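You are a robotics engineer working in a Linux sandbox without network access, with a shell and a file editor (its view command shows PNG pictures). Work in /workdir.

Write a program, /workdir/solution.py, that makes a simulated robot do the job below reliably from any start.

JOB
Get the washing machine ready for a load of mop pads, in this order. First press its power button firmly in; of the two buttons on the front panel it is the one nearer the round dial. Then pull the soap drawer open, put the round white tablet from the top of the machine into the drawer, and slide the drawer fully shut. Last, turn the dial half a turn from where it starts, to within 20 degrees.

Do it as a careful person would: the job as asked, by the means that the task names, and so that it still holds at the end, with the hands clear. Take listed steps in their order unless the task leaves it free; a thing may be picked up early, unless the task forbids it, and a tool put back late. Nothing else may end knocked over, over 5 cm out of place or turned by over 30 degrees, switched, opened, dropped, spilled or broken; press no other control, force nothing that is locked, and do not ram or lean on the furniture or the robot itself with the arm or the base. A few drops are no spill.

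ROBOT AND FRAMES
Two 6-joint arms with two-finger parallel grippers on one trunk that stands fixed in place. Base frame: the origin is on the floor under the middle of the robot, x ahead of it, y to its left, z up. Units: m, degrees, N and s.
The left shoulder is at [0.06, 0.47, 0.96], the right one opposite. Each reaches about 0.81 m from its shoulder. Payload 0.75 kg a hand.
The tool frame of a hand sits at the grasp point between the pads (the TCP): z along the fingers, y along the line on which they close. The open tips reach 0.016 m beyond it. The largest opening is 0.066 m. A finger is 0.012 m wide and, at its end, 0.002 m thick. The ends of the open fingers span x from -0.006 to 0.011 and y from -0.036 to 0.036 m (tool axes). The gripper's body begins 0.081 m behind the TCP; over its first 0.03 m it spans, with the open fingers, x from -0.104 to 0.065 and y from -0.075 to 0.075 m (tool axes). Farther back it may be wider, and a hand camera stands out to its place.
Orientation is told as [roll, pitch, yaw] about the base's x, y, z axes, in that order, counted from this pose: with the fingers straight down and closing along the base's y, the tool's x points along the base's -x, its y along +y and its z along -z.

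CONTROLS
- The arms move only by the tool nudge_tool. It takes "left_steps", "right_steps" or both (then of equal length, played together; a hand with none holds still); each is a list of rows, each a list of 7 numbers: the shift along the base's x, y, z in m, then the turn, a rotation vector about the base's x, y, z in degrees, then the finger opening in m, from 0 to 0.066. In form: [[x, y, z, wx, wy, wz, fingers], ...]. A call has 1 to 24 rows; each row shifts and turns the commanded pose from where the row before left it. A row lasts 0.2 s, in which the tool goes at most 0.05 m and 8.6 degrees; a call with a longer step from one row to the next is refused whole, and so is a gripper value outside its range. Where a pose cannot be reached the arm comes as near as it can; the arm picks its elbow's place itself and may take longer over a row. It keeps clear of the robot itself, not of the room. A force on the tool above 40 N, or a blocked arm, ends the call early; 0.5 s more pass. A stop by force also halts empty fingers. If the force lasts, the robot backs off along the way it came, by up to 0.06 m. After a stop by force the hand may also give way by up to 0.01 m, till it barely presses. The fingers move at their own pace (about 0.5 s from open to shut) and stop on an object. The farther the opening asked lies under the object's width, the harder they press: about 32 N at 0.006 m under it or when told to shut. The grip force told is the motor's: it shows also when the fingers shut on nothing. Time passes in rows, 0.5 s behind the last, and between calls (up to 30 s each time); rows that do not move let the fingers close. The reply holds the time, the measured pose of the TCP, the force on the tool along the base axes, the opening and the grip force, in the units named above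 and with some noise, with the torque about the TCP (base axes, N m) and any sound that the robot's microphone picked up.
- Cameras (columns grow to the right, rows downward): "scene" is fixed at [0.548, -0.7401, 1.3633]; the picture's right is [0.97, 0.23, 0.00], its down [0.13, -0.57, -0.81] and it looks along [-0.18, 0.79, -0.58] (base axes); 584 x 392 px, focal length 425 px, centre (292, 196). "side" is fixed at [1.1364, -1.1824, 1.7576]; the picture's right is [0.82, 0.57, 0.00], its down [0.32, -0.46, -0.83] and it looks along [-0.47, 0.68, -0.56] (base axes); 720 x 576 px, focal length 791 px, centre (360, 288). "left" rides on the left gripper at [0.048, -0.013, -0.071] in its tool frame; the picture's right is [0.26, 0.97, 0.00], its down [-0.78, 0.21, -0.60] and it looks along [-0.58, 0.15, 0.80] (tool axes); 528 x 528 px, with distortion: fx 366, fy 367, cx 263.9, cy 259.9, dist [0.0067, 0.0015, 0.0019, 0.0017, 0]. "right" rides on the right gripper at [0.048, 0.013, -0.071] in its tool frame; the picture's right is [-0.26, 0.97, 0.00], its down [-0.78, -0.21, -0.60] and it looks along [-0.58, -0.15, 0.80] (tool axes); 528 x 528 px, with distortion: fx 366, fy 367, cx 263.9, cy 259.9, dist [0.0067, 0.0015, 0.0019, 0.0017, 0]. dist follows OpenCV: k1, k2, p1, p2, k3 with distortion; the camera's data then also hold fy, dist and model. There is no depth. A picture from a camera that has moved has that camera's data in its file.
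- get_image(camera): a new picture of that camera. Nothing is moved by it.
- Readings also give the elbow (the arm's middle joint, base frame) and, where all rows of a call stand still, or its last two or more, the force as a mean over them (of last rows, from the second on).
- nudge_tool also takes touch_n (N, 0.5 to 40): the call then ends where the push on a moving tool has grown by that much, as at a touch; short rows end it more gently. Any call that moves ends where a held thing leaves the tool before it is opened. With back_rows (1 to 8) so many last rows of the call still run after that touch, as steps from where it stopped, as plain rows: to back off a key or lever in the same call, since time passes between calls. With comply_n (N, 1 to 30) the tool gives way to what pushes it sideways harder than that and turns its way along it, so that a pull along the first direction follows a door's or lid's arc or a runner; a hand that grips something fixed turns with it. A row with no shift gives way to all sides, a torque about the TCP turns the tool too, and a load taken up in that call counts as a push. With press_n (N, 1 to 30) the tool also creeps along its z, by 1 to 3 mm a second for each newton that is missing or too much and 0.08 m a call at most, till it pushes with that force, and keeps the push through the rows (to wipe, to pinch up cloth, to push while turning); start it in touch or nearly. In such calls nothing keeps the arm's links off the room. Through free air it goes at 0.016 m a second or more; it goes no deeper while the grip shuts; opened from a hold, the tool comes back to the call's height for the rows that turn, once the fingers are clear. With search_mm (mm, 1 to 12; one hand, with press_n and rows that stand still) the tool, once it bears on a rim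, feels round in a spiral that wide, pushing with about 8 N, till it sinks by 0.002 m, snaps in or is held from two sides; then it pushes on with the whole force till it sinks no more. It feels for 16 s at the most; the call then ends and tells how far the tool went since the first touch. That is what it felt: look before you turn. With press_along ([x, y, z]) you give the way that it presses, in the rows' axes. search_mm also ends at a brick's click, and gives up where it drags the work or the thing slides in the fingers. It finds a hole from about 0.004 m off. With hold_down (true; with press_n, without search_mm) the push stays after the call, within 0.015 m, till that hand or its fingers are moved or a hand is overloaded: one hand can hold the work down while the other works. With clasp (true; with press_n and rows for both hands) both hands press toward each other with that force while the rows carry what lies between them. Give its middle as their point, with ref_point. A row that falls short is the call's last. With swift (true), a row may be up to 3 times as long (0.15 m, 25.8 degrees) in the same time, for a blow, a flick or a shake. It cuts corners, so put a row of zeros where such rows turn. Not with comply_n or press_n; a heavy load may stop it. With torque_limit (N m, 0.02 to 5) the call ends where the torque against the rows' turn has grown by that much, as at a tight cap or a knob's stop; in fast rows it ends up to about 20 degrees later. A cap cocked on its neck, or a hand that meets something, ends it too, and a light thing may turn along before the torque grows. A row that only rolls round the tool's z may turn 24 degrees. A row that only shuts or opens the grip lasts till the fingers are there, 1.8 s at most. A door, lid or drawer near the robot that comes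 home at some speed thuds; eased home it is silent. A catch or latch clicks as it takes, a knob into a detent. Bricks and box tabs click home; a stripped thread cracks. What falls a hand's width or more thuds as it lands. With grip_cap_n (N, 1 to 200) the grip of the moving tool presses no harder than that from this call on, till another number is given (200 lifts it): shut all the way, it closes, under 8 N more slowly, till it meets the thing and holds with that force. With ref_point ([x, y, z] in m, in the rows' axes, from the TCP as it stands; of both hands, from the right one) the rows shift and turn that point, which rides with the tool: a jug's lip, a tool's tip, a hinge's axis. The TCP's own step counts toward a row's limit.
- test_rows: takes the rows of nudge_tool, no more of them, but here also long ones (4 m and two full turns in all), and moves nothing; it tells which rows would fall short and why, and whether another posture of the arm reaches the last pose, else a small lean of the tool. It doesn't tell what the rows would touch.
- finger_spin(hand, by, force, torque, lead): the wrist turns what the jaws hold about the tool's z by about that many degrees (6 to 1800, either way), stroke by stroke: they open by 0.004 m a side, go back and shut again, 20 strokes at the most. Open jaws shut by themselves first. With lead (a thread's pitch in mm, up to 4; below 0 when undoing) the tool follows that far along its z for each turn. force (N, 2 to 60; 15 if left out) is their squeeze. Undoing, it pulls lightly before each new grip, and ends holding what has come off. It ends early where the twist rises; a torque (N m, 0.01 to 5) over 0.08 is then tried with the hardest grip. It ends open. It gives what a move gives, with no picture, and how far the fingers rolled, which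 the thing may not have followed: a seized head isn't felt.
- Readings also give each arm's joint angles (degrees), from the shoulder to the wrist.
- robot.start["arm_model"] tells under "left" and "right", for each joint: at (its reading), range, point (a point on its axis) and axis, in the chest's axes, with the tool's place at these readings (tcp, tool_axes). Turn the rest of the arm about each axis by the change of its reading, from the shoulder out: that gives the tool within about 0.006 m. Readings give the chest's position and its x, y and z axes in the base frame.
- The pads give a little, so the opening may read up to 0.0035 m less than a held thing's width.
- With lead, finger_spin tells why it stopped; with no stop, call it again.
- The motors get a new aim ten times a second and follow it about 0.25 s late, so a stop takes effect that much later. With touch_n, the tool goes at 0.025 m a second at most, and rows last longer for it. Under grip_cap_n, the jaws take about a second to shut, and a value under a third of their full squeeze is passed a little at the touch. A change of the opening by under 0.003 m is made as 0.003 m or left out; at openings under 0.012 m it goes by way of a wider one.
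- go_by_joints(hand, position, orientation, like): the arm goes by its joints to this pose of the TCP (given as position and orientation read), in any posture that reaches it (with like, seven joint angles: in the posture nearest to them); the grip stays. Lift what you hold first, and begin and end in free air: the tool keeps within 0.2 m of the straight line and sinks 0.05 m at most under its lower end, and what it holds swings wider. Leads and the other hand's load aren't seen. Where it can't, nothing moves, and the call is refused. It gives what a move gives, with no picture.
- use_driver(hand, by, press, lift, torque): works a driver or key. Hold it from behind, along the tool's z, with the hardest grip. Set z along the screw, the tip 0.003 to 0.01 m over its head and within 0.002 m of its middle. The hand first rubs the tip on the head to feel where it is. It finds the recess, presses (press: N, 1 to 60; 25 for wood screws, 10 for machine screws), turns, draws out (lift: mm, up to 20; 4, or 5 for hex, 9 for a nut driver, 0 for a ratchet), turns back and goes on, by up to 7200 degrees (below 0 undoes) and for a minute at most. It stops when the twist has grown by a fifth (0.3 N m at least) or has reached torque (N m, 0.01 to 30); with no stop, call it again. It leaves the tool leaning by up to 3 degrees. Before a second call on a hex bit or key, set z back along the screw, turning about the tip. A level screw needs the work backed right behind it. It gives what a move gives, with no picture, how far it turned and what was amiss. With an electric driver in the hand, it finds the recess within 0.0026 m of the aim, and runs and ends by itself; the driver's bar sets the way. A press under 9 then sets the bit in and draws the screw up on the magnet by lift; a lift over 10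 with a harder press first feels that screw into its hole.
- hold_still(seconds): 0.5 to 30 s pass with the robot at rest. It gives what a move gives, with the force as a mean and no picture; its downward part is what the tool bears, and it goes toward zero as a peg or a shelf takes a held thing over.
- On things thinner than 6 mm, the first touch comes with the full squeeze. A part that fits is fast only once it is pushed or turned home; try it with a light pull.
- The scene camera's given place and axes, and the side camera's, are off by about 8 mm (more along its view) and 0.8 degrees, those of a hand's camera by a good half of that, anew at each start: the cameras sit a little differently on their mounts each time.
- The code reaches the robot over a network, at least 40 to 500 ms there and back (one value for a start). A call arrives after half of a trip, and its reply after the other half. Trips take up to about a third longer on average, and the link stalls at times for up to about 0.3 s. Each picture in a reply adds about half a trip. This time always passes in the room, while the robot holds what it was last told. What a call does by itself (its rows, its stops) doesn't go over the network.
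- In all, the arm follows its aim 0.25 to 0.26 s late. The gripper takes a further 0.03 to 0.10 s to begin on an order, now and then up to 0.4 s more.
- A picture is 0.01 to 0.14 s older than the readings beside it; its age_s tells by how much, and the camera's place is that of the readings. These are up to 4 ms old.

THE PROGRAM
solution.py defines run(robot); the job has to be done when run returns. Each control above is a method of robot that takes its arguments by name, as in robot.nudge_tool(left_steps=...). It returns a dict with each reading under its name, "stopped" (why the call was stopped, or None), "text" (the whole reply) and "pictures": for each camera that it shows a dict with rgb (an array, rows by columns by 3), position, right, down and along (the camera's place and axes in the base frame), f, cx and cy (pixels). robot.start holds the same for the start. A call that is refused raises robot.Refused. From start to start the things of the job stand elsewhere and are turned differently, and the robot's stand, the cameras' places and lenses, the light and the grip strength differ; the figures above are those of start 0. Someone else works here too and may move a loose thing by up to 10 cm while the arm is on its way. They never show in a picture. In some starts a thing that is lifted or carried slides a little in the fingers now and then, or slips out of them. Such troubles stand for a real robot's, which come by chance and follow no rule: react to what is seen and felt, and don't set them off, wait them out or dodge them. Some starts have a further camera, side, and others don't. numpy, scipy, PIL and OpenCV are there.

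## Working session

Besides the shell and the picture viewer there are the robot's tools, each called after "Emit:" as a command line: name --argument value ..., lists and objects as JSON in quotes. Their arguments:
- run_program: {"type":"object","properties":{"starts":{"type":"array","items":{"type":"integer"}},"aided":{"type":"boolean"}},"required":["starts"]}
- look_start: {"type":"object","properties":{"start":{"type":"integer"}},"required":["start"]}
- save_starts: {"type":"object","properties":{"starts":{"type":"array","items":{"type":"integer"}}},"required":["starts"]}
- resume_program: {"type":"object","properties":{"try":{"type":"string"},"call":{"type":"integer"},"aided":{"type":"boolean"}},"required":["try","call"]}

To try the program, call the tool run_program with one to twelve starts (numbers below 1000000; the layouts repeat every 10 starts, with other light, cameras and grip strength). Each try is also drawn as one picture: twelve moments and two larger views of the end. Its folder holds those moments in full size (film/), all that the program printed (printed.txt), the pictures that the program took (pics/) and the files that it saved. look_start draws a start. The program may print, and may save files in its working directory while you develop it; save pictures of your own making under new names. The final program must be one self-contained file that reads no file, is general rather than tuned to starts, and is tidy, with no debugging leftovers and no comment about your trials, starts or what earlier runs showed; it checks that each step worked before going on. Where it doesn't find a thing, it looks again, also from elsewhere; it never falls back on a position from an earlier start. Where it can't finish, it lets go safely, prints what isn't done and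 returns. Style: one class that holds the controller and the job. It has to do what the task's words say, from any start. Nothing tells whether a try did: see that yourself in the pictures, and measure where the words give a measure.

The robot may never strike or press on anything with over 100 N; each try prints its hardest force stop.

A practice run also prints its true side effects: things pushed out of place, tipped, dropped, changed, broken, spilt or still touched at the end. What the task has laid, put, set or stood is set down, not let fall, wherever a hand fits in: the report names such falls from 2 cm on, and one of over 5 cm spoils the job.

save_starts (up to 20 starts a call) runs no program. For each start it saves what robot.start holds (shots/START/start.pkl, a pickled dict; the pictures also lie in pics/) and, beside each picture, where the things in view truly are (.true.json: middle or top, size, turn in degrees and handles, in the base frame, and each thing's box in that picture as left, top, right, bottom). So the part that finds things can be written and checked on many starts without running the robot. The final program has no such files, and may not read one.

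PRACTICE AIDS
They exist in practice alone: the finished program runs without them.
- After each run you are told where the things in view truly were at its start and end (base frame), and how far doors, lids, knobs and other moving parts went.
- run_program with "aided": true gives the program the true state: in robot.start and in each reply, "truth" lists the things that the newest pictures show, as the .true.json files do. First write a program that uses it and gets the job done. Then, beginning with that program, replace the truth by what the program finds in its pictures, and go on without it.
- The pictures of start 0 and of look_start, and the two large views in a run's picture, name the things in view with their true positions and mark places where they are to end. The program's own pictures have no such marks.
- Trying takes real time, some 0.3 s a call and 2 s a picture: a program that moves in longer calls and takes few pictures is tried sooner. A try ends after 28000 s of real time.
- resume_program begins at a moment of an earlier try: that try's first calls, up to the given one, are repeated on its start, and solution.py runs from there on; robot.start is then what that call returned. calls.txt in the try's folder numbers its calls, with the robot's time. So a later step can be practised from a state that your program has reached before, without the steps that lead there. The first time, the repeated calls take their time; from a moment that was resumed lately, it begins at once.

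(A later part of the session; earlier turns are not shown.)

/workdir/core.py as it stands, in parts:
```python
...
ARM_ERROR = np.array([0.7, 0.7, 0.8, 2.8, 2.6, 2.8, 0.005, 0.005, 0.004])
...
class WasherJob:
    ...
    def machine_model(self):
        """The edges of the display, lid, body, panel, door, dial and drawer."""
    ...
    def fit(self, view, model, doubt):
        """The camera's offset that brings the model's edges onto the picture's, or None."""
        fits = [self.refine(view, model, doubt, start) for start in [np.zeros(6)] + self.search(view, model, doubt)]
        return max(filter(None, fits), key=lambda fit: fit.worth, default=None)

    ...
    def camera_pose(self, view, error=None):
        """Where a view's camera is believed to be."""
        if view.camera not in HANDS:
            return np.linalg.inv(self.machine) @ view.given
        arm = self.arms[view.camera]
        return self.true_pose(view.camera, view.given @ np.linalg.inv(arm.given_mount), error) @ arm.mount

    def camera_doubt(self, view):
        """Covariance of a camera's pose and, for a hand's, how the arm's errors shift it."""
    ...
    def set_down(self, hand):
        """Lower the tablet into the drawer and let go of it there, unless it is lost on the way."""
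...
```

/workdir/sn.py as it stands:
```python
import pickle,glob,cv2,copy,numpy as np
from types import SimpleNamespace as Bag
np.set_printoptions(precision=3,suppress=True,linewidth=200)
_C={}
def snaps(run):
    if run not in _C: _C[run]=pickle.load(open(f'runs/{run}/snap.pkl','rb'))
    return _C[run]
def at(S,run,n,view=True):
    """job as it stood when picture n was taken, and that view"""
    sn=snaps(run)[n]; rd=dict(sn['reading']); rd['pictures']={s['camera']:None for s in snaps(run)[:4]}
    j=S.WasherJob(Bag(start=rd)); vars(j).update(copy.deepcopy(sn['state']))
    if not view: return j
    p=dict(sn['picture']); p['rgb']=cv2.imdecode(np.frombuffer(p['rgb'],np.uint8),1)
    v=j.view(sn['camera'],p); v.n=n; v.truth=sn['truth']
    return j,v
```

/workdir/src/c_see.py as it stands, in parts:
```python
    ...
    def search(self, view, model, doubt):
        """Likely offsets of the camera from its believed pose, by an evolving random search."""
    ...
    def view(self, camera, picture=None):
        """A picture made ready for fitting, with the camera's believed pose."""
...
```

```bash
cd /workdir && sed -n '1,12p;80,128p;241,300p' runs/026_start106/log.txt | cut -c1-250; python - <<'EOF'
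import cv2,numpy as np,glob
d='runs/026_start106/'
fs=[d+f for f in ('ov_014.jpg','ov_019.jpg','ov_049.jpg','ov_064.jpg','ov_069.jpg','ov_070.jpg')]
ims=[cv2.resize(cv2.imread(f),(528,528)) for f in fs]
cv2.imwrite('/tmp/m.png',np.vstack([np.hstack(ims[:3]),np.hstack(ims[3:])]))
EOF
```

```text
find_machine() t=0
  find_mount(right, dict) -> True 
  find_mount(left, dict) -> True 
  fit_stand((view0,view1,view2,view3), [  0.58   -0.135 -44.   ]) -> bag [  0.572  -0.13  -44.728] share 0.79 worth 41.5
  fit_stand((view0,view1,view2,view3), [  0.61   -0.175 -37.   ]) -> bag [  0.597  -0.177 -42.898] share 0.50 worth 8.6
  fit_stand((view0,view1,view2,view3), [  0.51  -0.06 -44.  ]) -> bag [  0.544  -0.101 -45.019] share 0.65 worth 27.4
  survey_lid((view0,view1,view2,view3)) t=0
    register(view0) -> True share 0.70 len 1554 ch [-0.2  0.5 -0. ] [-1.4 -2.5  5. ]
    register(view1) -> True share 0.91 len 1969 ch [-1.2  1.9  2.6] [ 5.4 -6.6  6. ] err [-0.5 -0.2 -0.2  1.7  1.8 -3. ] [ 3. -4.  2.]
    register(view2) -> True share 0.66 len 854 ch [ 4.2 -1.6 -0.1] [-3.7 14.6  7.9] err [-0.2 -0.9 -0.5 -4.5  0.6 -1.2] [-1.  4.  2.]
    register(view3) -> True share 0.95 len 858 ch [0.1 0.  0.2] [-0.4 -0.9 -1. ]
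    spot_tablet((view0,view1,view2,view3), 0.8500, (-0.3000,0), (0.3000,0.5520)) -> [-0.136  0.36   0.861] side 1.24 [-138.5  338.5  859.3]; left 1.21 [-136.4  359.5  860.9]; scene 1.2 [-138.7  336.9  860.7]; left 0.52 [-285.7   39.6  860. ];
  pick_tablet() t=83
    find_tablet() t=83
      survey_lid((view10,view11,view12,view13)) t=83
        register(view10) -> True share 0.73 len 1812 ch [0.  0.5 0. ] [ 0.5 -4.2  2. ]
        register(view11) -> True share 0.91 len 2519 ch [-0.  0. -0.] [0.  0.2 0.1] err [ 0.3 -0.2  0.3  1.7  1.3 -2.5] [ 6. -9.  2.]
        register(view12) -> True share 0.86 len 312 ch [-0.1  0.4 -0.2] [-0.7 -1.2 -1.7] err [-0.2 -0.9 -0.2 -4.7  0.7 -1.5] [-1.  3.  1.]
        register(view13) -> True share 0.90 len 1400 ch [0.1 0.  0.3] [ 1.8 -0.6 -2.4]
        spot_tablet((view10,view11,view12,view13), 0.8500, (-0.3000,0), (0.3000,0.5520)) -> [-0.138  0.336  0.86 ] side 1.22 [-137.8  338.   859.3]; scene 1.18 [-137.8  336.   861.1]; right 0.81 [-138.3  336.3  860.2]; right 0.53 [-128.5  415.3  861.
    plan_tablet() -> plan(left b1 ease1.00 worth0.59 [[-143.7  335.8  871. ] y-85 p49 r0] q[ 18.  57.  46.  26.  41. -32.]) 
    go_to(plan(left b1 ease1.00 worth0.59 [[-143.7  335.8  871. ] y-85 p49 r0] q[ 18.  57.  46.  26.  41. -32.])) t=83
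      go_by_joints(right, [  0. -15.  95.   0.  90.   0.]) -> True at [[  96.1 -384.2 1121.6] y-34 p81 r8] F[ 1.1  0.4 -9.6] w0.0655   #60 dq[ 0.2 -0.1  0.2 -0.1 -0.3  0.1]
      go_by_joints(left, [ 16.35   40.512  62.521  28.112  41.349 -34.854]) -> True at [[-193.7  331.2  940.6] y-85 p49 r0] F[-19.9 -10.3   0.4] w0.0661   #62 dq[ 0.1 -0.  -0.  -0.5  0.4  0.3]
    sight_tablet(left) t=92
      register(view14) -> False share 0.55 len 151 ch [-1.7  0.9  0.4] [ 0.9 -4.  -7.6] err [-0.2 -0.9 -0.2 -4.7  0.7 -1.5] [-1.  3.  1.]
      spot_tablet((view14), 0) -> None 
    = False 
    glide(left, [[-192.7  331.8  941.6] y-85 p49 r0]) -> True at [[-192.1  331.4  940.9] y-85 p49 r0] F[-12.6  -7.    1.5] w0.0661   #64
  pick_tablet() t=94
    find_tablet() t=94
      survey_lid((view15,view16,view17,view18)) t=94
        register(view15) -> True share 0.72 len 1766 ch [0.  0.5 0.1] [ 0.1 -4.5  2.4]
        register(view16) -> True share 0.99 len 803 ch [-0.5  0.  -0.2] [ 0.6 -1.  -0.1] err [ 0.3 -0.1  0.2  1.4  1.6 -2.4] [  6. -10.   3.]
        register(view17) -> False share 0.56 len 158 ch [-1.8  0.9  0.4] [ 1.  -4.1 -7.6] err [-0.2 -0.9 -0.2 -4.7  0.7 -1.5] [-1.  3.  1.]
        register(view18) -> True share 0.90 len 1382 ch [0.1 0.  0.2] [ 1.7 -0.7 -2.9]
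        spot_tablet((view15,view16,view17,view18), 0.8500, (-0.3000,0), (0.3000,0.5520)) -> [-0.138  0.336  0.86 ] side 1.16 [-137.2  338.3  859.1]; scene 1.14 [-137.8  336.1  860.5]; left 1.0 [-134.5  370.5  865. ]; left 0.6 [160.6 378.3 860.2];
    plan_tablet() -> plan(left b1 ease1.00 worth0.59 [[-143.2  335.6  871.3] y-85 p49 r0] q[ 18.  57.  45.  26.  41. -32.]) 
    go_to(plan(left b1 ease1.00 worth0.59 [[-143.2  335.6  871.3] y-85 p49 r0] q[ 18.  57.  45.  26.  41. -32.])) t=94
      go_by_joints(left, [ 16.386  40.585  62.335  28.06   41.45  -34.782]) -> True at [[-192.2  332.4  941.3] y-85 p49 r-0] F[19.8  9.7 -3. ] w0.0661   #69 dq[-0.1  0.2 -0.1  0.   0.  -0. ]
    sight_tablet(left) t=98
      register(view19) -> False share 0.54 len 152 ch [-1.7  0.9  0.4] [ 1.  -4.1 -7.6] err [-0.2 -0.9 -0.2 -4.7  0.7 -1.5] [-1.  3.  1.]
      spot_tablet((view19), 0) -> None 
    = False 
    glide(left, [[-192.2  331.7  941.9] y-85 p49 r0]) -> True at [[-192.5  332.3  941.6] y-86 p49 r-0] F[22.3 11.7 -1.7] w0.0661   #71
  pick_tablet() t=100
    find_tablet() t=100
      survey_lid((view20,view21,view22,view23)) t=100
        register(view20) -> True share 0.73 len 1785 ch [0.  0.5 0.1] [ 0.8 -4.4  2.1]
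        register(view21) -> True share 0.99 len 810 ch [-0.  0.  0.] [0.1 0.1 0.4] err [ 0.3 -0.1  0.2  1.4  1.6 -2.4] [  6. -10.   3.]
        register(view22) -> False share 0.51 len 138 ch [-1.4  0.8 -0.1] [ 2.4 -5.4 -7.1] err [-0.2 -0.9 -0.2 -4.7  0.7 -1.5] [-1.  3.  1.]
        register(view23) -> True share 0.90 len 1377 ch [0.1 0.  0.2] [ 1.7 -0.7 -2.9]
        spot_tablet((view20,view21,view22,view23), 0.8500, (-0.3000,0), (0.3000,0.5520)) -> [-0.138  0.336  0.861] scene 1.16 [-137.8  335.9  860.9]; side 1.16 [-137.1  338.2  859.2]; left 1.03 [-134.3  370.9  864.5]; left 0.62 [162.8 381.5 859.8];
    plan_tablet() -> plan(left b1 ease1.00 worth0.59 [[-143.2  335.4  871.8] y-85 p49 r0] q[ 18.  57.  45.  26.  41. -32.]) 
    go_to(plan(left b1 ease1.00 worth0.59 [[-143.2  335.4  871.8] y-85 p49 r0] q[ 18.  57.  45.  26.  41. -32.])) t=100
      go_by_joints(left, [ 16.401  40.551  62.307  28.033  41.508 -34.746]) -> True at [[-192.4  331.7  941. ] y-85 p49 r0] F[23.8 13.8 -1.1] w0.0661   #76 dq[ 0.1  0.   0.2 -0.3 -0.3  0. ]
    sight_tablet(left) t=104
      register(view24) -> False share 0.57 len 164 ch [-1.8  0.9  0.4] [ 1.  -4.1 -7.6] err [-0.2 -0.9 -0.2 -4.7  0.7 -1.5] [-1.  3.  1.]
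      spot_tablet((view24), 0) -> None 
    = False 
    glide(left, [[-192.2  331.5  942.4] y-85 p49 r0]) -> True at [[-192.9  330.4  942.2] y-85 p49 r0] F[-1.9 -2.  -8.2] w0.0661   #78
  Traceback (most recent call last):
  File "solution.py", line 1687, in g
    try: return f(self, *a)
                ~^^^^^^^^^^
  File "solution.py", line 1444, in load_tablet
    raise RuntimeError("the tablet does not get into the drawer")
RuntimeError: the tablet does not get into the drawer

clear_hands() t=144
  go_by_joints(left, [  0. -15.  95.   0.  90.   0.]) -> True at [[-583.6  295.9 1120.1] y-22 p80 r24] F[9.3 7.8 7.4] w0.0661   #129 dq[-0.1  0.1 -0.3  0.4  0.  -0.3]
load_tablet() t=147
  pick_tablet() t=147
    find_tablet() t=147
      survey_lid((view60,view61,view62,view63)) t=147
        register(view60) -> True share 0.74 len 1826 ch [0.  0.5 0.1] [ 0.5 -4.1  2.6]
        register(view61) -> True share 0.99 len 835 ch [-0. -0. -0.] [-0.   0.   0.1] err [ 0.4 -0.   0.1  1.4  1.7 -2.3] [  6. -10.   3.]
        register(view62) -> True share 0.80 len 284 ch [ 0.6 -0.4 -0.1] [2.3 2.1 0.3] err [-0.3 -0.   0.3 -4.5 -0.4 -0.5] [-2.  4.  1.]
        register(view63) -> True share 0.91 len 1421 ch [0.1 0.  0.3] [ 1.6 -0.8 -2.9]
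        spot_tablet((view60,view61,view62,view63), 0.8500, (-0.3000,0), (0.3000,0.5520)) -> [-0.138  0.336  0.861] side 1.22 [-137.4  338.   859.4]; scene 1.18 [-138.1  335.8  861.1]; side 0.5 [290.9  12.  860.6]; scene 0.49 [281.5  14.5 860.1];
    plan_tablet() -> plan(left b1 ease1.00 worth0.59 [[-143.4  334.5  871.9] y-76 p49 r0] q[ 21.  54.  48.  16.  38. -17.]) 
    go_to(plan(left b1 ease1.00 worth0.59 [[-143.4  334.5  871.9] y-76 p49 r0] q[ 21.  54.  48.  16.  38. -17.])) t=147
      go_by_joints(left, [ 19.582  37.67   65.269  17.422  37.434 -18.853]) -> True at [[-192.1  322.2  941.5] y-76 p49 r0] F[-19.1  -9.   -1.3] w0.0661   #135 dq[ 0.1 -0.1  0.1 -0.4  0.3  0.4]
    sight_tablet(left) t=153
      register(view64) -> True share 0.73 len 241 ch [-0.3  0.4  0.1] [-0.5 -0.1 -2.8] err [-0.3  0.2  0.4 -4.5 -0.3 -0.4] [-1.  4.  1.]
      spot_tablet((view64), 0) -> None 
    = False 
    glide(left, [[-191.2  322.9  942.5] y-76 p49 r0]) -> True at [[-189.8  323.6  942.8] y-76 p49 r0] F[15.2  7.4 -2.7] w0.0661   #137
  pick_tablet() t=154
    find_tablet() t=154
      survey_lid((view65,view66,view67,view68)) t=154
        register(view65) -> True share 0.72 len 1770 ch [0.  0.5 0.1] [ 0.5 -4.2  2.4]
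        register(view66) -> True share 0.99 len 833 ch [-0. -0. -0.] [-0.  0.  0.] err [ 0.4 -0.   0.1  1.3  1.7 -2.3] [  6. -10.   3.]
        register(view67) -> True share 0.72 len 248 ch [-0.1 -0.   0. ] [ 0.2 -0.4 -0.2] err [-0.3  0.2  0.4 -4.5 -0.3 -0.3] [-1.  4.  1.]
        register(view68) -> True share 0.90 len 1389 ch [0.1 0.  0.2] [ 1.8 -0.7 -2.9]
        spot_tablet((view65,view66,view67,view68), 0.8500, (-0.3000,0), (0.3000,0.5520)) -> [-0.138  0.336  0.861] left 1.32 [-151.   366.8  855.8]; side 1.19 [-137.3  338.2  859.1]; scene 1.18 [-137.6  336.   860.7]; left 0.82 [194.6 408.5 859.4];
    plan_tablet() -> plan(left b1 ease1.00 worth0.59 [[-142.9  334.7  871.6] y-76 p49 r0] q[ 21.  54.  48.  16.  38. -17.]) 
    go_to(plan(left b1 ease1.00 worth0.59 [[-142.9  334.7  871.6] y-76 p49 r0] q[ 21.  54.  48.  16.  38. -17.])) t=154
      go_by_joints(left, [ 19.579  37.545  65.017  17.369  37.388 -18.98 ]) -> True at [[-190.2  322.3  943.1] y-77 p49 r-0] F[-14.5  -8.    0.1] w0.0661   #142 dq[ 0.  -0.  -0.1  0.   0.1 -0. ]
    sight_tablet(left) t=158
      register(view69) -> True share 0.75 len 252 ch [ 0. -0. -0.] [ 0.1 -0.2 -0.2] err [-0.3  0.2  0.5 -4.5 -0.3 -0.3] [-1.  4.  1.]
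      spot_tablet((view69), 0) -> None 
    = False 
    glide(left, [[-190.7  323.1  942.2] y-76 p49 r0]) -> True at [[-190.1  322.8  942.1] y-76 p49 r-0] F[-14.5  -7.6  -0.6] w0.0661   #144
  pick_tablet() t=160
    find_tablet() t=160
      survey_lid((view70,view71,view72,view73)) t=160
        register(view70) -> True share 0.73 len 1778 ch [0.  0.5 0.1] [ 0.4 -4.1  2.7]
        register(view71) -> True share 0.99 len 834 ch [-0. -0. -0.] [ 0. -0.  0.] err [ 0.4 -0.   0.1  1.3  1.7 -2.3] [  6. -10.   3.]
        register(view72) -> True share 0.73 len 249 ch [-0. -0.  0.] [ 0.  -0.1 -0.1] err [-0.3  0.2  0.5 -4.5 -0.4 -0.3] [-1.  4.  1.]
        register(view73) -> True share 0.90 len 1380 ch [0.1 0.  0.2] [ 1.7 -0.8 -2.9]
        spot_tablet((view70,view71,view72,view73), 0.8500, (-0.3000,0), (0.3000,0.5520)) -> [-0.138  0.336  0.86 ] left 1.32 [-151.2  366.3  855.8]; side 1.2 [-137.3  338.2  859.1]; scene 1.16 [-137.9  336.1  860.4]; left 0.8 [195.1 405.  859.2];
    plan_tablet() -> plan(left b1 ease1.00 worth0.59 [[-143.1  334.8  871.2] y-76 p49 r0] q[ 21.  54.  48.  16.  38. -17.]) 
    go_to(plan(left b1 ease1.00 worth0.59 [[-143.1  334.8  871.2] y-76 p49 r0] q[ 21.  54.  48.  16.  38. -17.])) t=160
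      go_by_joints(left, [ 19.527  37.514  65.067  17.39   37.414 -19.01 ]) -> True at [[-190.3  323.4  941.2] y-76 p49 r0] F[22.1  9.5 -2.7] w0.0661   #149 dq[-0.   0.2 -0.3  0.   0.2 -0.2]
    sight_tablet(left) t=164
      register(view74) -> True share 0.73 len 246 ch [ 0. -0. -0.] [ 0.  -0.  -0.1] err [-0.3  0.2  0.5 -4.5 -0.4 -0.4] [-1.  4.  1.]
      spot_tablet((view74), 0) -> None 
    = False 
    glide(left, [[-191.   323.2  941.8] y-76 p49 r0]) -> True at [[-191.1  323.5  940.2] y-76 p49 r0] F[24.5 11.8 -0.9] w0.0661   #151
  pick_tablet() t=166
```

View /tmp/m.png

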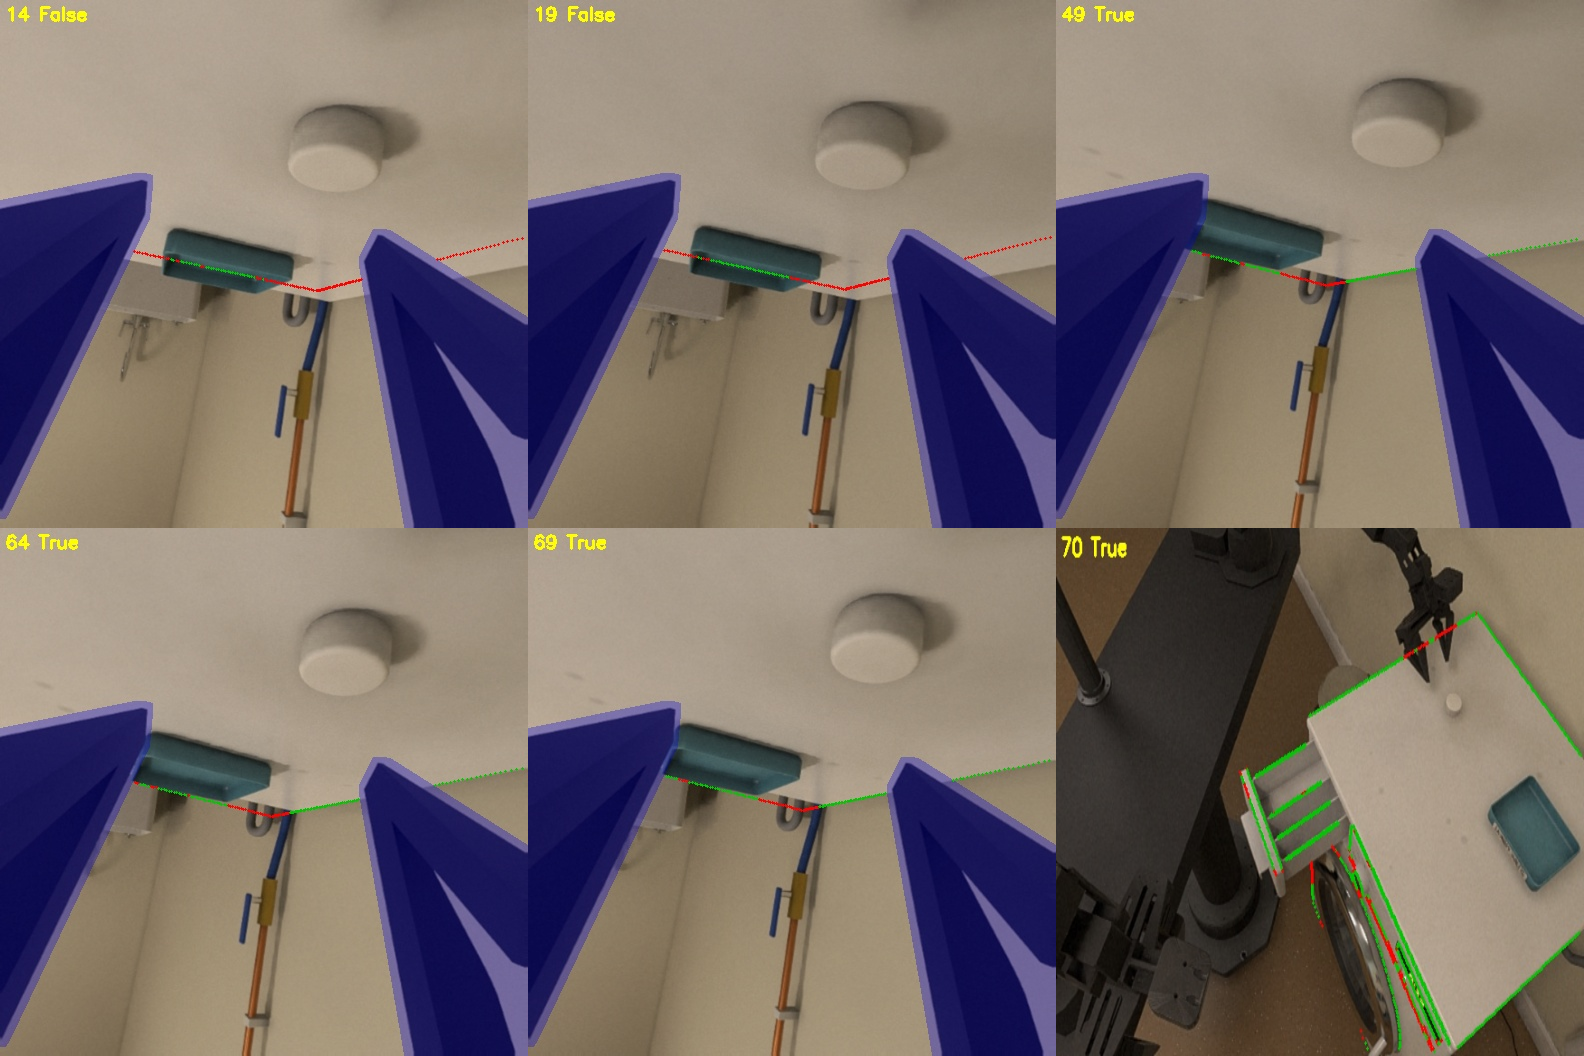

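```bash
cd /workdir && python - <<'EOF'
import cv2,numpy as np,glob
fs=['runs/026_start106/ov_002.jpg','runs/026_start106/ov_012.jpg','runs/026_start66/ov_002.jpg','runs/026_start66/ov_012.jpg']
ims=[cv2.resize(cv2.imread(f),(700,700)) for f in fs]
cv2.imwrite('/tmp/m.png',np.vstack([np.hstack(ims[:2]),np.hstack(ims[2:])]))
EOF
grep -n "register(view.*err" runs/026_start106/log.txt | tail -16 | cut -c1-200; sed -n 300,345p runs/026_start106/log.txt | cut -c1-220
```

```text
289:        register(view72) -> True share 0.73 len 249 ch [-0. -0.  0.] [ 0.  -0.1 -0.1] err [-0.3  0.2  0.5 -4.5 -0.4 -0.3] [-1.  4.  1.]
296:      register(view74) -> True share 0.73 len 246 ch [ 0. -0. -0.] [ 0.  -0.  -0.1] err [-0.3  0.2  0.5 -4.5 -0.4 -0.4] [-1.  4.  1.]
304:        register(view76) -> True share 0.99 len 831 ch [-0. -0. -0.] [0. 0. 0.] err [ 0.4 -0.   0.1  1.3  1.7 -2.3] [  6. -10.   3.]
305:        register(view77) -> True share 0.72 len 245 ch [ 0.  0. -0.] [-0.   0.  -0.2] err [-0.3  0.2  0.5 -4.5 -0.4 -0.4] [-2.  4.  1.]
312:      register(view79) -> True share 0.73 len 245 ch [ 0. -0. -0.] [ 0.  -0.  -0.2] err [-0.3  0.3  0.5 -4.5 -0.5 -0.4] [-2.  4.  0.]
321:      register(view80) -> True share 0.65 len 223 ch [-0.   0.3 -0.1] [-0.1 -0.8 -1.7] err [-0.2  0.3  0.6 -4.7 -0.5 -0.4] [-2.  4.  0.]
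326:      register(view81) -> False share 0.49 len 155 ch [ 0.2 -0.1  0. ] [-0.   0.4  0.4] err [-0.2  0.3  0.6 -4.7 -0.5 -0.4] [-2.  4.  0.]
339:    register(view82) -> True share 0.73 len 1099 ch [-0.4 -1.7 -1.1] [ -2.7 -18.3   3.7] err [ 0.8  0.3  0.4 -4.7 -2.  -0.5] [-10.   0.   4.]
341:    register(view83) -> True share 0.86 len 1644 ch [ 0.4 -0.1  0. ] [ 1.  -4.8 -1.3] err [ 1.1  0.4  0.2 -5.3 -1.8 -0.1] [-12.  -3.   2.]
353:      register(view84) -> True share 0.88 len 1817 ch [-0.2  0.2  0.6] [-0.4 -5.   3.8] err [ 1.3  0.3  0.1 -5.  -1.5  0.8] [-13.  -5.   4.]
363:  register(view85) -> True share 0.93 len 1132 ch [ 0.2 -0.2 -0.2] [ 0.1 -1.3  1.5] err [ 0.3 -0.1  0.4  1.5  1.4 -2.6] [  5. -10.   5.]
386:      register(view86) -> True share 0.91 len 1903 ch [ 0.1  0.2 -0.2] [-0.3  3.3  2.4] err [ 0.2 -0.   0.1  1.7  1.5 -2.6] [ 6. -8.  6.]
395:    register(view87) -> True share 0.86 len 1754 ch [-1.6  0.5  0. ] [-1.3 -4.6 -4.8] err [ 0.2  0.3  0.5  1.7  0.6 -2.4] [ 6. -8.  7.]
399:    register(view88) -> True share 0.94 len 1834 ch [-0.1 -0.   0.1] [ 0.5  0.6 -0. ] err [ 0.2  0.3  0.5  1.6  0.4 -2.4] [ 7. -8.  6.]
401:  register(view89) -> True share 0.93 len 1814 ch [-0.1 -0.   0. ] [0.1 0.1 0.1] err [ 0.1  0.2  0.5  1.6  0.3 -2.4] [ 7. -8.  7.]
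410:  register(view90) -> True share 0.87 len 1725 ch [0.7 0.2 0. ] [2.3 1.1 1.5] err [ 0.1  0.2  0.2  1.5  0.7 -2. ] [ 8. -9.  6.]
  pick_tablet() t=166
    find_tablet() t=166
      survey_lid((view75,view76,view77,view78)) t=166
        register(view75) -> True share 0.72 len 1762 ch [0.  0.5 0.1] [ 0.2 -4.5  2.4]
        register(view76) -> True share 0.99 len 831 ch [-0. -0. -0.] [0. 0. 0.] err [ 0.4 -0.   0.1  1.3  1.7 -2.3] [  6. -10.   3.]
        register(view77) -> True share 0.72 len 245 ch [ 0.  0. -0.] [-0.   0.  -0.2] err [-0.3  0.2  0.5 -4.5 -0.4 -0.4] [-2.  4.  1.]
        register(view78) -> True share 0.90 len 1382 ch [0.1 0.  0.2] [ 1.7 -0.7 -2.9]
        spot_tablet((view75,view76,view77,view78), 0.8500, (-0.3000,0), (0.3000,0.5520)) -> [-0.138  0.336  0.861] left 1.31 [-151.6  366.1  855.9]; side 1.19 [-137.3  338.2  859.2]; scene 1.18 [-138.   336.   860.7]; le
    plan_tablet() -> plan(left b1 ease1.00 worth0.59 [[-143.3  334.8  871.5] y-76 p49 r0] q[ 21.  54.  48.  16.  38. -17.]) 
    go_to(plan(left b1 ease1.00 worth0.59 [[-143.3  334.8  871.5] y-76 p49 r0] q[ 21.  54.  48.  16.  38. -17.])) t=166
      go_by_joints(left, [ 19.519  37.455  65.058  17.412  37.516 -18.979]) -> True at [[-191.5  322.2  941.2] y-76 p49 r0] F[-2.1  0.2 -8.4] w0.0661   #156 dq[ 0.2  0.   0.  -0.4  0.2  0.4]
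    sight_tablet(left) t=169
      register(view79) -> True share 0.73 len 245 ch [ 0. -0. -0.] [ 0.  -0.  -0.2] err [-0.3  0.3  0.5 -4.5 -0.5 -0.4] [-2.  4.  0.]
      spot_tablet((view79), 0) -> [-0.152  0.365  0.856] left 1.28 [-152.2  365.5  856.4];
    = False 
    glide(left, [[-191.1  323.2  942.1] y-76 p49 r0]) -> True at [[-190.2  323.2  943.9] y-76 p49 r0] F[ 6.   1.7 -5.1] w0.0661   #158
  pick_tablet() t=171
    plan_tablet() -> plan(left b1 ease1.00 worth0.59 [[-157.6  364.8  867.2] y-83 p49 r0] q[ 16.  56.  45.  26.  42. -33.]) 
    go_to(plan(left b1 ease1.00 worth0.59 [[-157.6  364.8  867.2] y-83 p49 r0] q[ 16.  56.  45.  26.  42. -33.])) t=171
      go_by_joints(left, [ 13.83   39.461  62.252  28.11   41.999 -36.171]) -> True at [[-206.9  358.3  936.7] y-82 p49 r0] F[-18.8 -12.9  -2. ] w0.0661   #159 dq[ 0.1 -0.1  0.1 -0.5  0.   0.5]
    sight_tablet(left) t=172
      register(view80) -> True share 0.65 len 223 ch [-0.   0.3 -0.1] [-0.1 -0.8 -1.7] err [-0.2  0.3  0.6 -4.7 -0.5 -0.4] [-2.  4.  0.]
      spot_tablet((view80), 0) -> [-0.152  0.365  0.855] left 1.29 [-152.3  365.2  855.4];
    = True 
    glide(left, [[-183.7  361.2  910.4] y-83 p49 r0]) -> True at [[-183.4  360.6  910.4] y-83 p49 r0] F[-21.5 -12.1   0. ] w0.0661   #161
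    sight_tablet(left) t=174
      register(view81) -> False share 0.49 len 155 ch [ 0.2 -0.1  0. ] [-0.   0.4  0.4] err [-0.2  0.3  0.6 -4.7 -0.5 -0.4] [-2.  4.  0.]
      spot_tablet((view81), 0) -> [-0.152  0.366  0.855] left 1.15 [-152.4  366.   855.5];
    = True 
    glide(left, [[-164.3  364.5  873.9] y-83 p49 r0]) -> True at [[-164.1  365.2  871.8] y-83 p49 r0] F[-23.4 -11.9   2.5] w0.0661   #163
    glide(left, [[-164.3  364.5  873.9] y-83 p49 r0]) -> True at [[-163.9  365.2  871.9] y-83 p49 r-0] F[22.5 13.3 -4.9] w0.0661   #164
    glide(left, [[-164.3  364.5  873.9] y-83 p49 r0]) -> True at [[-163.9  365.5  873.5] y-83 p49 r-0] F[25.2 15.4 -4.1] w0.0661   #165
    glide(left, [[-157.8  365.3  866.3] y-83 p49 r0]) -> True at [[-158.9  366.4  868.9] y-83 p49 r-0] F[-26.4 -14.9   0.4] w0.0661   #166
    grip(left, 0) -> 0.0385 at [[-158.5  366.5  869. ] y-83 p49 r0] F[-25.  -13.2   0.6] w0.0385   #167
    glide(left, [[-157.8  365.3  901.3] y-83 p49 r0]) -> True at [[-158.   365.2  900.8] y-83 p49 r0] F[ 1.3  0.3 -8.5] w0.0385   #168
  = left 
  set_down(left) t=183
    carry(plan(left b1 ease1.00 worth0.68 [[-227.5  -93.   812.6] y-90 p82 r0] q[62. 51. 55.  2. 65. 18.])) t=183
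      glide(left, [[-227.5  -93.   902.6] y-90 p82 r0]) -> True at [[-228.4  -94.6  903.4] y-94 p82 r-4] F[-27.    8.9  -4. ] w0.0385   #170
    register(view82) -> True share 0.73 len 1099 ch [-0.4 -1.7 -1.1] [ -2.7 -18.3   3.7] err [ 0.8  0.3  0.4 -4.7 -2.  -0.5] [-10.   0.   4.]
    glide(left, [[-227.5  -93.   847.6] y-90 p82 r0]) -> True at [[-226.5  -93.4  849.3] y-92 p82 r-2] F[ 4.7 -1.7  5.4] w0.0385   #172
    register(view83) -> True share 0.86 len 1644 ch [ 0.4 -0.1  0. ] [ 1.  -4.8 -1.3] err [ 1.1  0.4  0.2 -5.3 -1.8 -0.1] [-12.  -3.   2.]
    glide(left, [[-227.5  -93.   812.6] y-90 p82 r0]) -> True at [[-227.7  -92.8  813.4] y-89 p82 r1] F[ 4.1 -1.9  5. ] w0.0385   #174
    glide(left, [[-222.6  -93.   777.9] y-90 p82 r0]) -> True at [[-223.2  -93.5  779.4] y-90 p82 r-1] F[-23.5   5.8   4.6] w0.0385   #175
    grip(left, 0.0490) -> 0.0486 at [[-223.1  -93.5  779.5] y-90 p82 r-1] F[ 9.9 -1.  -0.8] w0.0486   #177
    glide(left, [[-227.5  -93.   812.6] y-90 p82 r0]) -> True at [[-228.7  -91.9  812.4] y-91 p82 r-1] F[27.  -7.3 -5.8] w0.0486   #178
```

View /tmp/m.png

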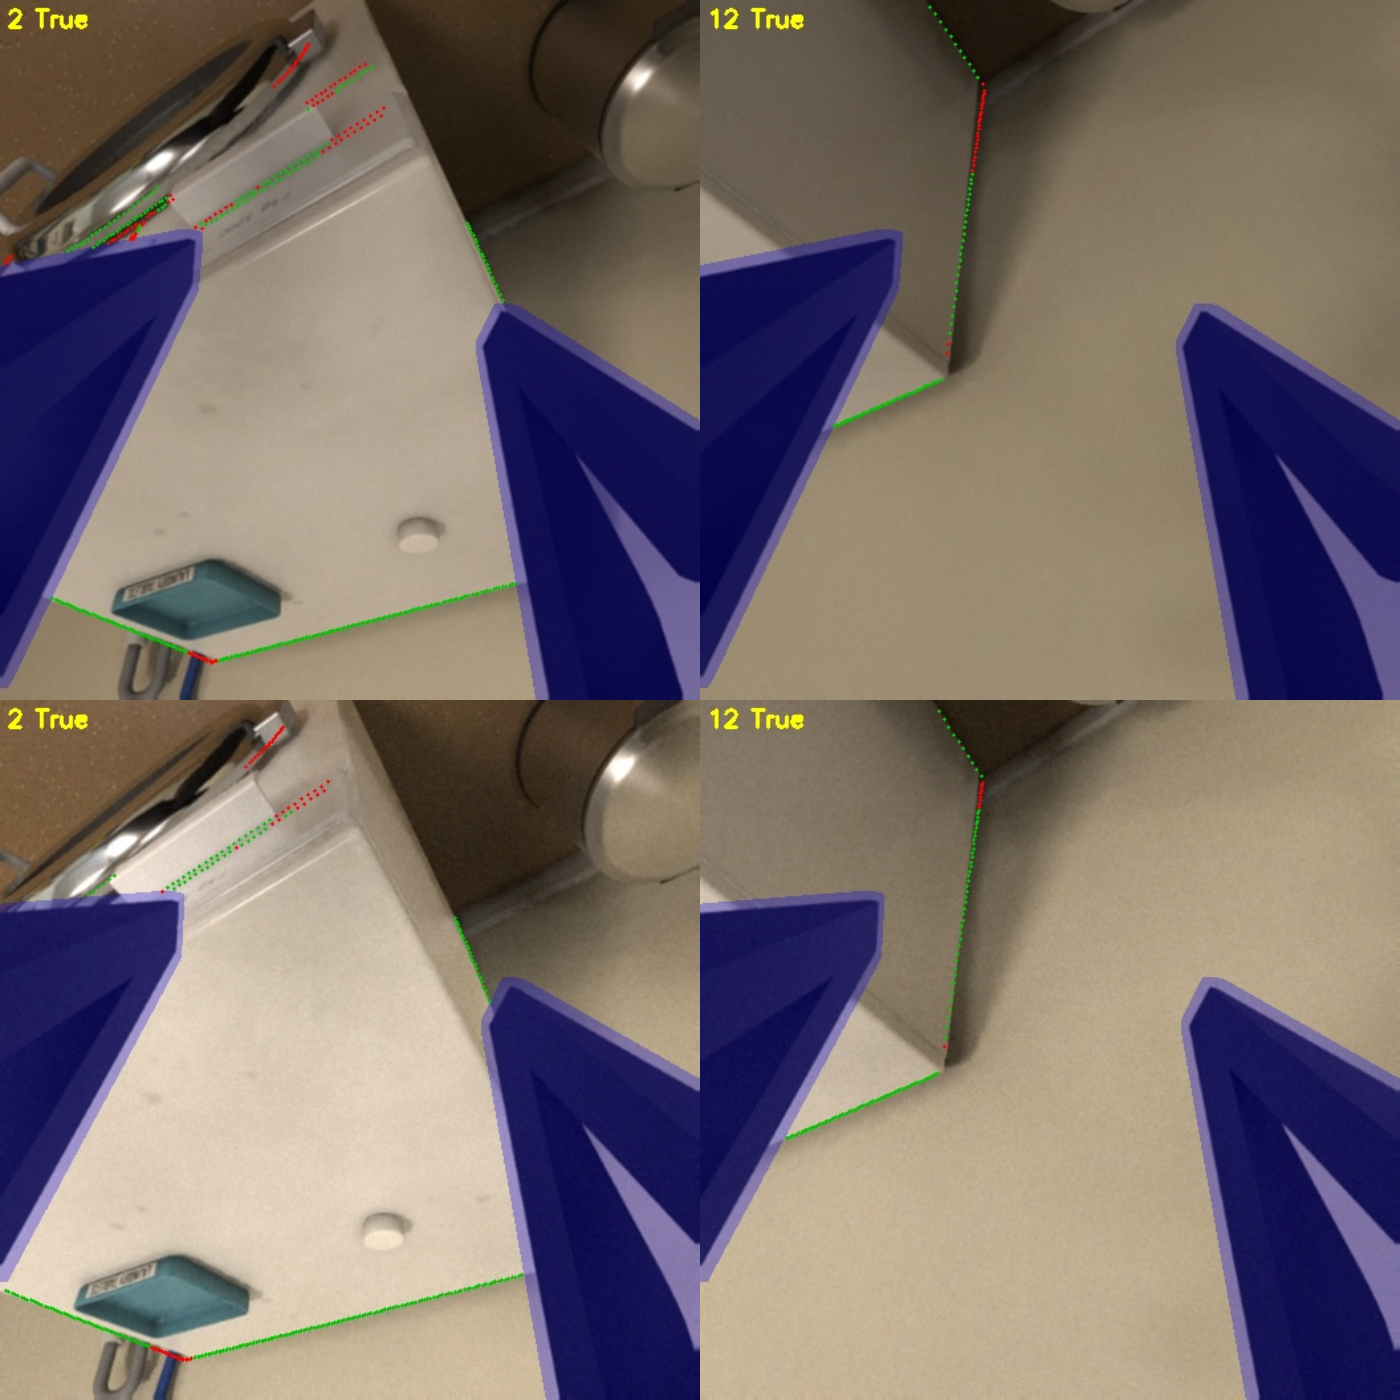

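```bash
cd /workdir && python - <<'EOF'
import re,glob,numpy as np
rows=[]
for f in sorted(sum((glob.glob('runs/%s_*/log.txt'%r) for r in ('014','015','023','025','026')),[])):
    L=open(f).read().split('\n')
    for i,l in enumerate(L):
        if l.strip().startswith('set_down('):
            regs=[]
            for m in L[i+1:i+60]:
                g=re.search(r'register\(view(\d+)\) -> (\w+) share (\S+) len (\S+) ch \[(.*?)\] \[(.*?)\]',m)
                if g: regs.append((g[2],float(g[3]),np.linalg.norm([float(x) for x in g[6].split()]).round(1)))
                if len(regs)==3: break
            rows.append((f.split('/')[1],l.strip()[9:14],regs))
for r in sorted(rows,key=lambda r:-sum(x[2] for x in r[2]))[:24]: print(r[0],r[1],*['%s %.2f %.1f |'%x for x in r[2]])
print(len(rows),[r[0] for r in rows if any(x[0]=='False' for x in r[2])])
EOF
```

```text
026_start106 left) True 0.73 18.9 | True 0.86 5.1 | True 0.88 6.3 |
026_start66 left) True 0.85 20.1 | True 0.88 3.3 | True 0.84 4.1 |
015_start46 left) True 0.80 18.3 | True 0.92 3.0 | True 0.88 4.7 |
025_start66 left) True 0.87 20.2 | True 0.87 2.6 | True 0.86 2.5 |
014_start39 left) True 0.81 8.5 | True 0.92 1.2 | True 0.91 3.9 |
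014_start30 left) True 0.91 6.3 | True 1.00 2.8 | True 0.92 4.3 |
023_start55 left) True 0.81 7.0 | True 0.86 1.6 | True 0.90 4.0 |
014_start36 left) True 0.76 8.3 | True 0.83 2.1 | True 0.87 2.0 |
025_start98 left) True 0.87 6.5 | True 0.91 0.2 | True 0.94 5.4 |
015_start40 left) True 0.96 6.6 | True 1.00 0.7 | True 0.89 4.7 |
026_start107 left) True 0.81 5.5 | True 0.81 0.8 | True 0.90 5.4 |
025_start60 left) True 0.96 4.8 | True 1.00 0.4 | True 0.92 5.3 |
025_start88 left) True 0.85 4.8 | True 0.86 0.8 | True 0.95 4.9 |
014_start35 left) True 0.83 6.2 | True 0.87 0.5 | True 0.88 3.7 |
026_start100 left) True 1.00 5.9 | True 1.00 0.9 | True 0.87 3.3 |
025_start65 left) True 0.84 7.3 | True 0.90 0.6 | True 0.91 2.1 |
026_start105 left) True 0.79 6.2 | True 0.90 1.8 | True 0.85 2.0 |
023_start53 right True 0.87 7.0 | True 0.82 1.1 | True 0.93 1.8 |
015_start49 left) True 0.83 4.6 | True 0.87 0.4 | True 0.87 4.5 |
015_start43 right True 0.85 5.4 | True 0.84 1.9 | True 0.94 2.0 |
023_start51 right True 0.88 4.5 | True 0.83 1.4 | True 0.93 3.3 |
014_start38 left) True 0.84 4.2 | True 0.87 0.9 | True 0.97 3.8 |
023_start78 left) True 0.88 3.7 | True 0.88 0.5 | True 0.95 4.4 |
025_start69 left) True 0.99 4.8 | True 1.00 1.0 | True 0.91 2.8 |
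52 []
```

```bash
cd /workdir && cat > t_wide.py <<'EOF'
import core as S, re, glob, sn, pickle
from core import *
from sn import at
from multiprocessing import Pool
def one(f):
    run=f.split('/')[1]; out=[]
    L=open(f).read()
    for m in re.finditer(r'register\(view(\d+)\) -> (\w+) share (\S+) len (\S+) .* err',L):
        n=int(m[1])
        if float(m[3])>.84 or n>45 and run.endswith('106') and n<80: continue
        j,v=at(S,run,n)
        if n<4:
            j.machine=sn.snaps(run)[4]['state']['machine']; v.pose=j.camera_pose(v)
        a=j.fit(v,j.machine_model(),j.camera_doubt(v)[0])
        j.arms[v.camera].doubt=j.arms[v.camera].doubt+np.diag((ARM_ERROR*np.r_[[1]*3,[.5]*3,[1.5]*3])**2)
        b=j.fit(v,j.machine_model(),j.camera_doubt(v)[0])
        if a and b: out.append((run,n,v.camera,a.share,b.share,a.length,b.length,np.linalg.norm((a.change-b.change)[3:])*1000,(b.change[3:]*1000).round(0)))
    sn._C.clear()
    return out
fs=sorted(sum((glob.glob('runs/%s_*/log.txt'%r) for r in ('015','025','026')),[]))
res=sum(Pool(2).map(one,fs,1),[])
pickle.dump(res,open('/tmp/wide.pkl','wb'))
print(len(res))
for r in sorted(res,key=lambda r:-r[7])[:60]: print(r[0],r[1],r[2],'share %.2f->%.2f len %.0f->%.0f diff %.1f'%r[3:8],r[8])
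EOF
export OMP_NUM_THREADS=1; time python t_wide.py
```

```text
182
015_start46 2 left share 0.70->0.80 len 681->909 diff 28.1 [  4. -13.  -5.]
025_start66 2 left share 0.76->0.78 len 659->803 diff 27.3 [  1. -14.  -4.]
026_start66 2 left share 0.76->0.78 len 659->803 diff 27.3 [  1. -14.  -4.]
015_start68 17 right share 0.45->1.00 len 48->62 diff 20.4 [-17.  -3. -11.]
026_start106 42 left share 0.61->0.76 len 191->230 diff 18.8 [  6. -15.  -0.]
026_start106 81 left share 0.49->0.84 len 155->259 diff 17.9 [  7. -12.  11.]
026_start66 21 left share 0.43->0.69 len 121->195 diff 17.8 [  7. -12.   9.]
026_start106 34 left share 0.62->0.73 len 195->220 diff 17.8 [  6. -15.  -1.]
015_start46 14 left share 0.50->0.84 len 144->233 diff 17.7 [  8. -14.   6.]
025_start66 16 left share 0.67->0.89 len 323->392 diff 17.4 [  9. -14.   4.]
025_start66 17 left share 0.68->0.98 len 320->387 diff 16.9 [  9. -13.   5.]
026_start106 39 left share 0.66->0.66 len 211->205 diff 15.9 [  5. -14.  -3.]
025_start66 15 left share 0.73->0.79 len 267->284 diff 15.6 [  7. -15.  -5.]
026_start66 19 left share 0.67->0.64 len 209->189 diff 14.7 [  5. -13.  -5.]
026_start66 20 left share 0.68->0.69 len 230->224 diff 13.7 [  7. -12.   1.]
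015_start45 2 left share 0.57->0.63 len 677->760 diff 13.5 [ -9. -11.  -2.]
026_start102 2 left share 0.54->0.58 len 681->770 diff 12.3 [ -6. -10.  11.]
026_start106 19 left share 0.54->0.69 len 152->191 diff 11.8 [  5. -13.  -1.]
026_start106 24 left share 0.57->0.68 len 160->195 diff 11.2 [  4. -13.  -2.]
026_start106 17 left share 0.55->0.65 len 157->181 diff 10.9 [  4. -13.  -2.]
026_start106 82 left share 0.73->0.88 len 1099->1364 diff 10.5 [ -1. -29.   5.]
026_start106 29 left share 0.54->0.65 len 153->182 diff 10.4 [  4. -13.  -3.]
026_start106 27 left share 0.53->0.63 len 149->173 diff 10.3 [  4. -13.  -3.]
026_start106 14 left share 0.55->0.63 len 155->175 diff 10.3 [  4. -13.  -3.]
026_start106 32 left share 0.50->0.71 len 137->200 diff 10.2 [  4. -13.  -1.]
026_start106 22 left share 0.50->0.71 len 134->198 diff 8.9 [  4. -13.  -2.]
015_start68 6 left share 0.74->0.77 len 950->1052 diff 8.9 [ 7. -3. -3.]
025_start66 22 left share 0.65->0.77 len 222->262 diff 8.7 [ 5. -7. -3.]
025_start66 23 left share 0.49->0.68 len 141->207 diff 7.7 [ 5. -6. -1.]
026_start66 17 left share 0.56->0.70 len 154->196 diff 7.7 [  4. -12.  -9.]
026_start66 14 left share 0.55->0.70 len 146->194 diff 7.4 [  4. -12.  -9.]
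025_start66 14 left share 0.58->0.70 len 156->191 diff 7.4 [  4. -12.  -9.]
015_start68 7 left share 0.81->0.96 len 1138->1192 diff 6.9 [-7.  1. -1.]
015_start48 15 right share 0.81->0.82 len 259->252 diff 6.5 [-6. -1. -3.]
026_start109 2 left share 0.60->0.62 len 690->727 diff 6.4 [-11.  -0.  -2.]
025_start60 2 left share 0.57->0.59 len 804->844 diff 6.1 [-11.   1.   3.]
026_start106 37 left share 0.61->0.72 len 193->225 diff 6.0 [ -5.   3. -13.]
026_start106 44 left share 0.63->0.73 len 196->233 diff 5.9 [ -5.   3. -13.]
015_start46 15 left share 0.80->0.86 len 990->1086 diff 5.3 [ -5. -23.   1.]
026_start108 21 left share 0.72->0.97 len 481->603 diff 5.2 [ 0. -5. -1.]
015_start48 14 right share 0.79->0.81 len 278->280 diff 5.2 [-5.  1. -3.]
025_start88 21 left share 0.95->0.97 len 593->609 diff 4.3 [ 0. -6. -1.]
015_start47 2 left share 0.50->0.55 len 677->743 diff 4.2 [-2. -7.  7.]
026_start106 2 left share 0.66->0.68 len 854->843 diff 4.0 [-8. 15.  8.]
026_start107 2 left share 0.65->0.62 len 873->839 diff 3.9 [  0. -10.   6.]
015_start43 12 right share 0.65->0.65 len 875->889 diff 3.9 [ 4.  2. -3.]
026_start62 15 right share 0.81->0.80 len 1007->965 diff 3.8 [ 3.  2. -2.]
025_start72 15 right share 0.82->0.81 len 960->938 diff 3.7 [ 4.  2. -2.]
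026_start104 22 right share 0.83->0.87 len 1930->1984 diff 3.6 [ 3.  2. -1.]
026_start66 24 left share 0.86->0.89 len 1945->1996 diff 3.5 [ 0. -8.  1.]
025_start62 15 right share 0.84->0.83 len 1003->980 diff 3.3 [ 3.  2. -2.]
026_start101 15 right share 0.69->0.67 len 528->507 diff 3.3 [ 3.  1. -3.]
026_start101 14 right share 0.74->0.72 len 788->771 diff 3.1 [ 4.  0. -2.]
026_start107 17 left share 0.81->0.86 len 1491->1662 diff 3.1 [-2. -1.  3.]
015_start46 12 left share 0.69->0.71 len 213->219 diff 3.1 [ -1.  -3. -12.]
025_start63 15 right share 0.77->0.79 len 1058->1033 diff 3.0 [ 3.  2. -2.]
025_start67 2 left share 0.56->0.52 len 711->672 diff 3.0 [  1. -10.   6.]
015_start43 20 right share 0.84->0.92 len 1238->1308 diff 3.0 [ 0.  2. -2.]
026_start62 14 right share 0.80->0.80 len 1191->1179 diff 3.0 [ 6.  0. -1.]
026_start103 17 right share 0.81->0.87 len 1248->1333 diff 3.0 [-0.  2. -2.]
real	0m54.297s
user	1m41.518s
sys	0m2.746s
```

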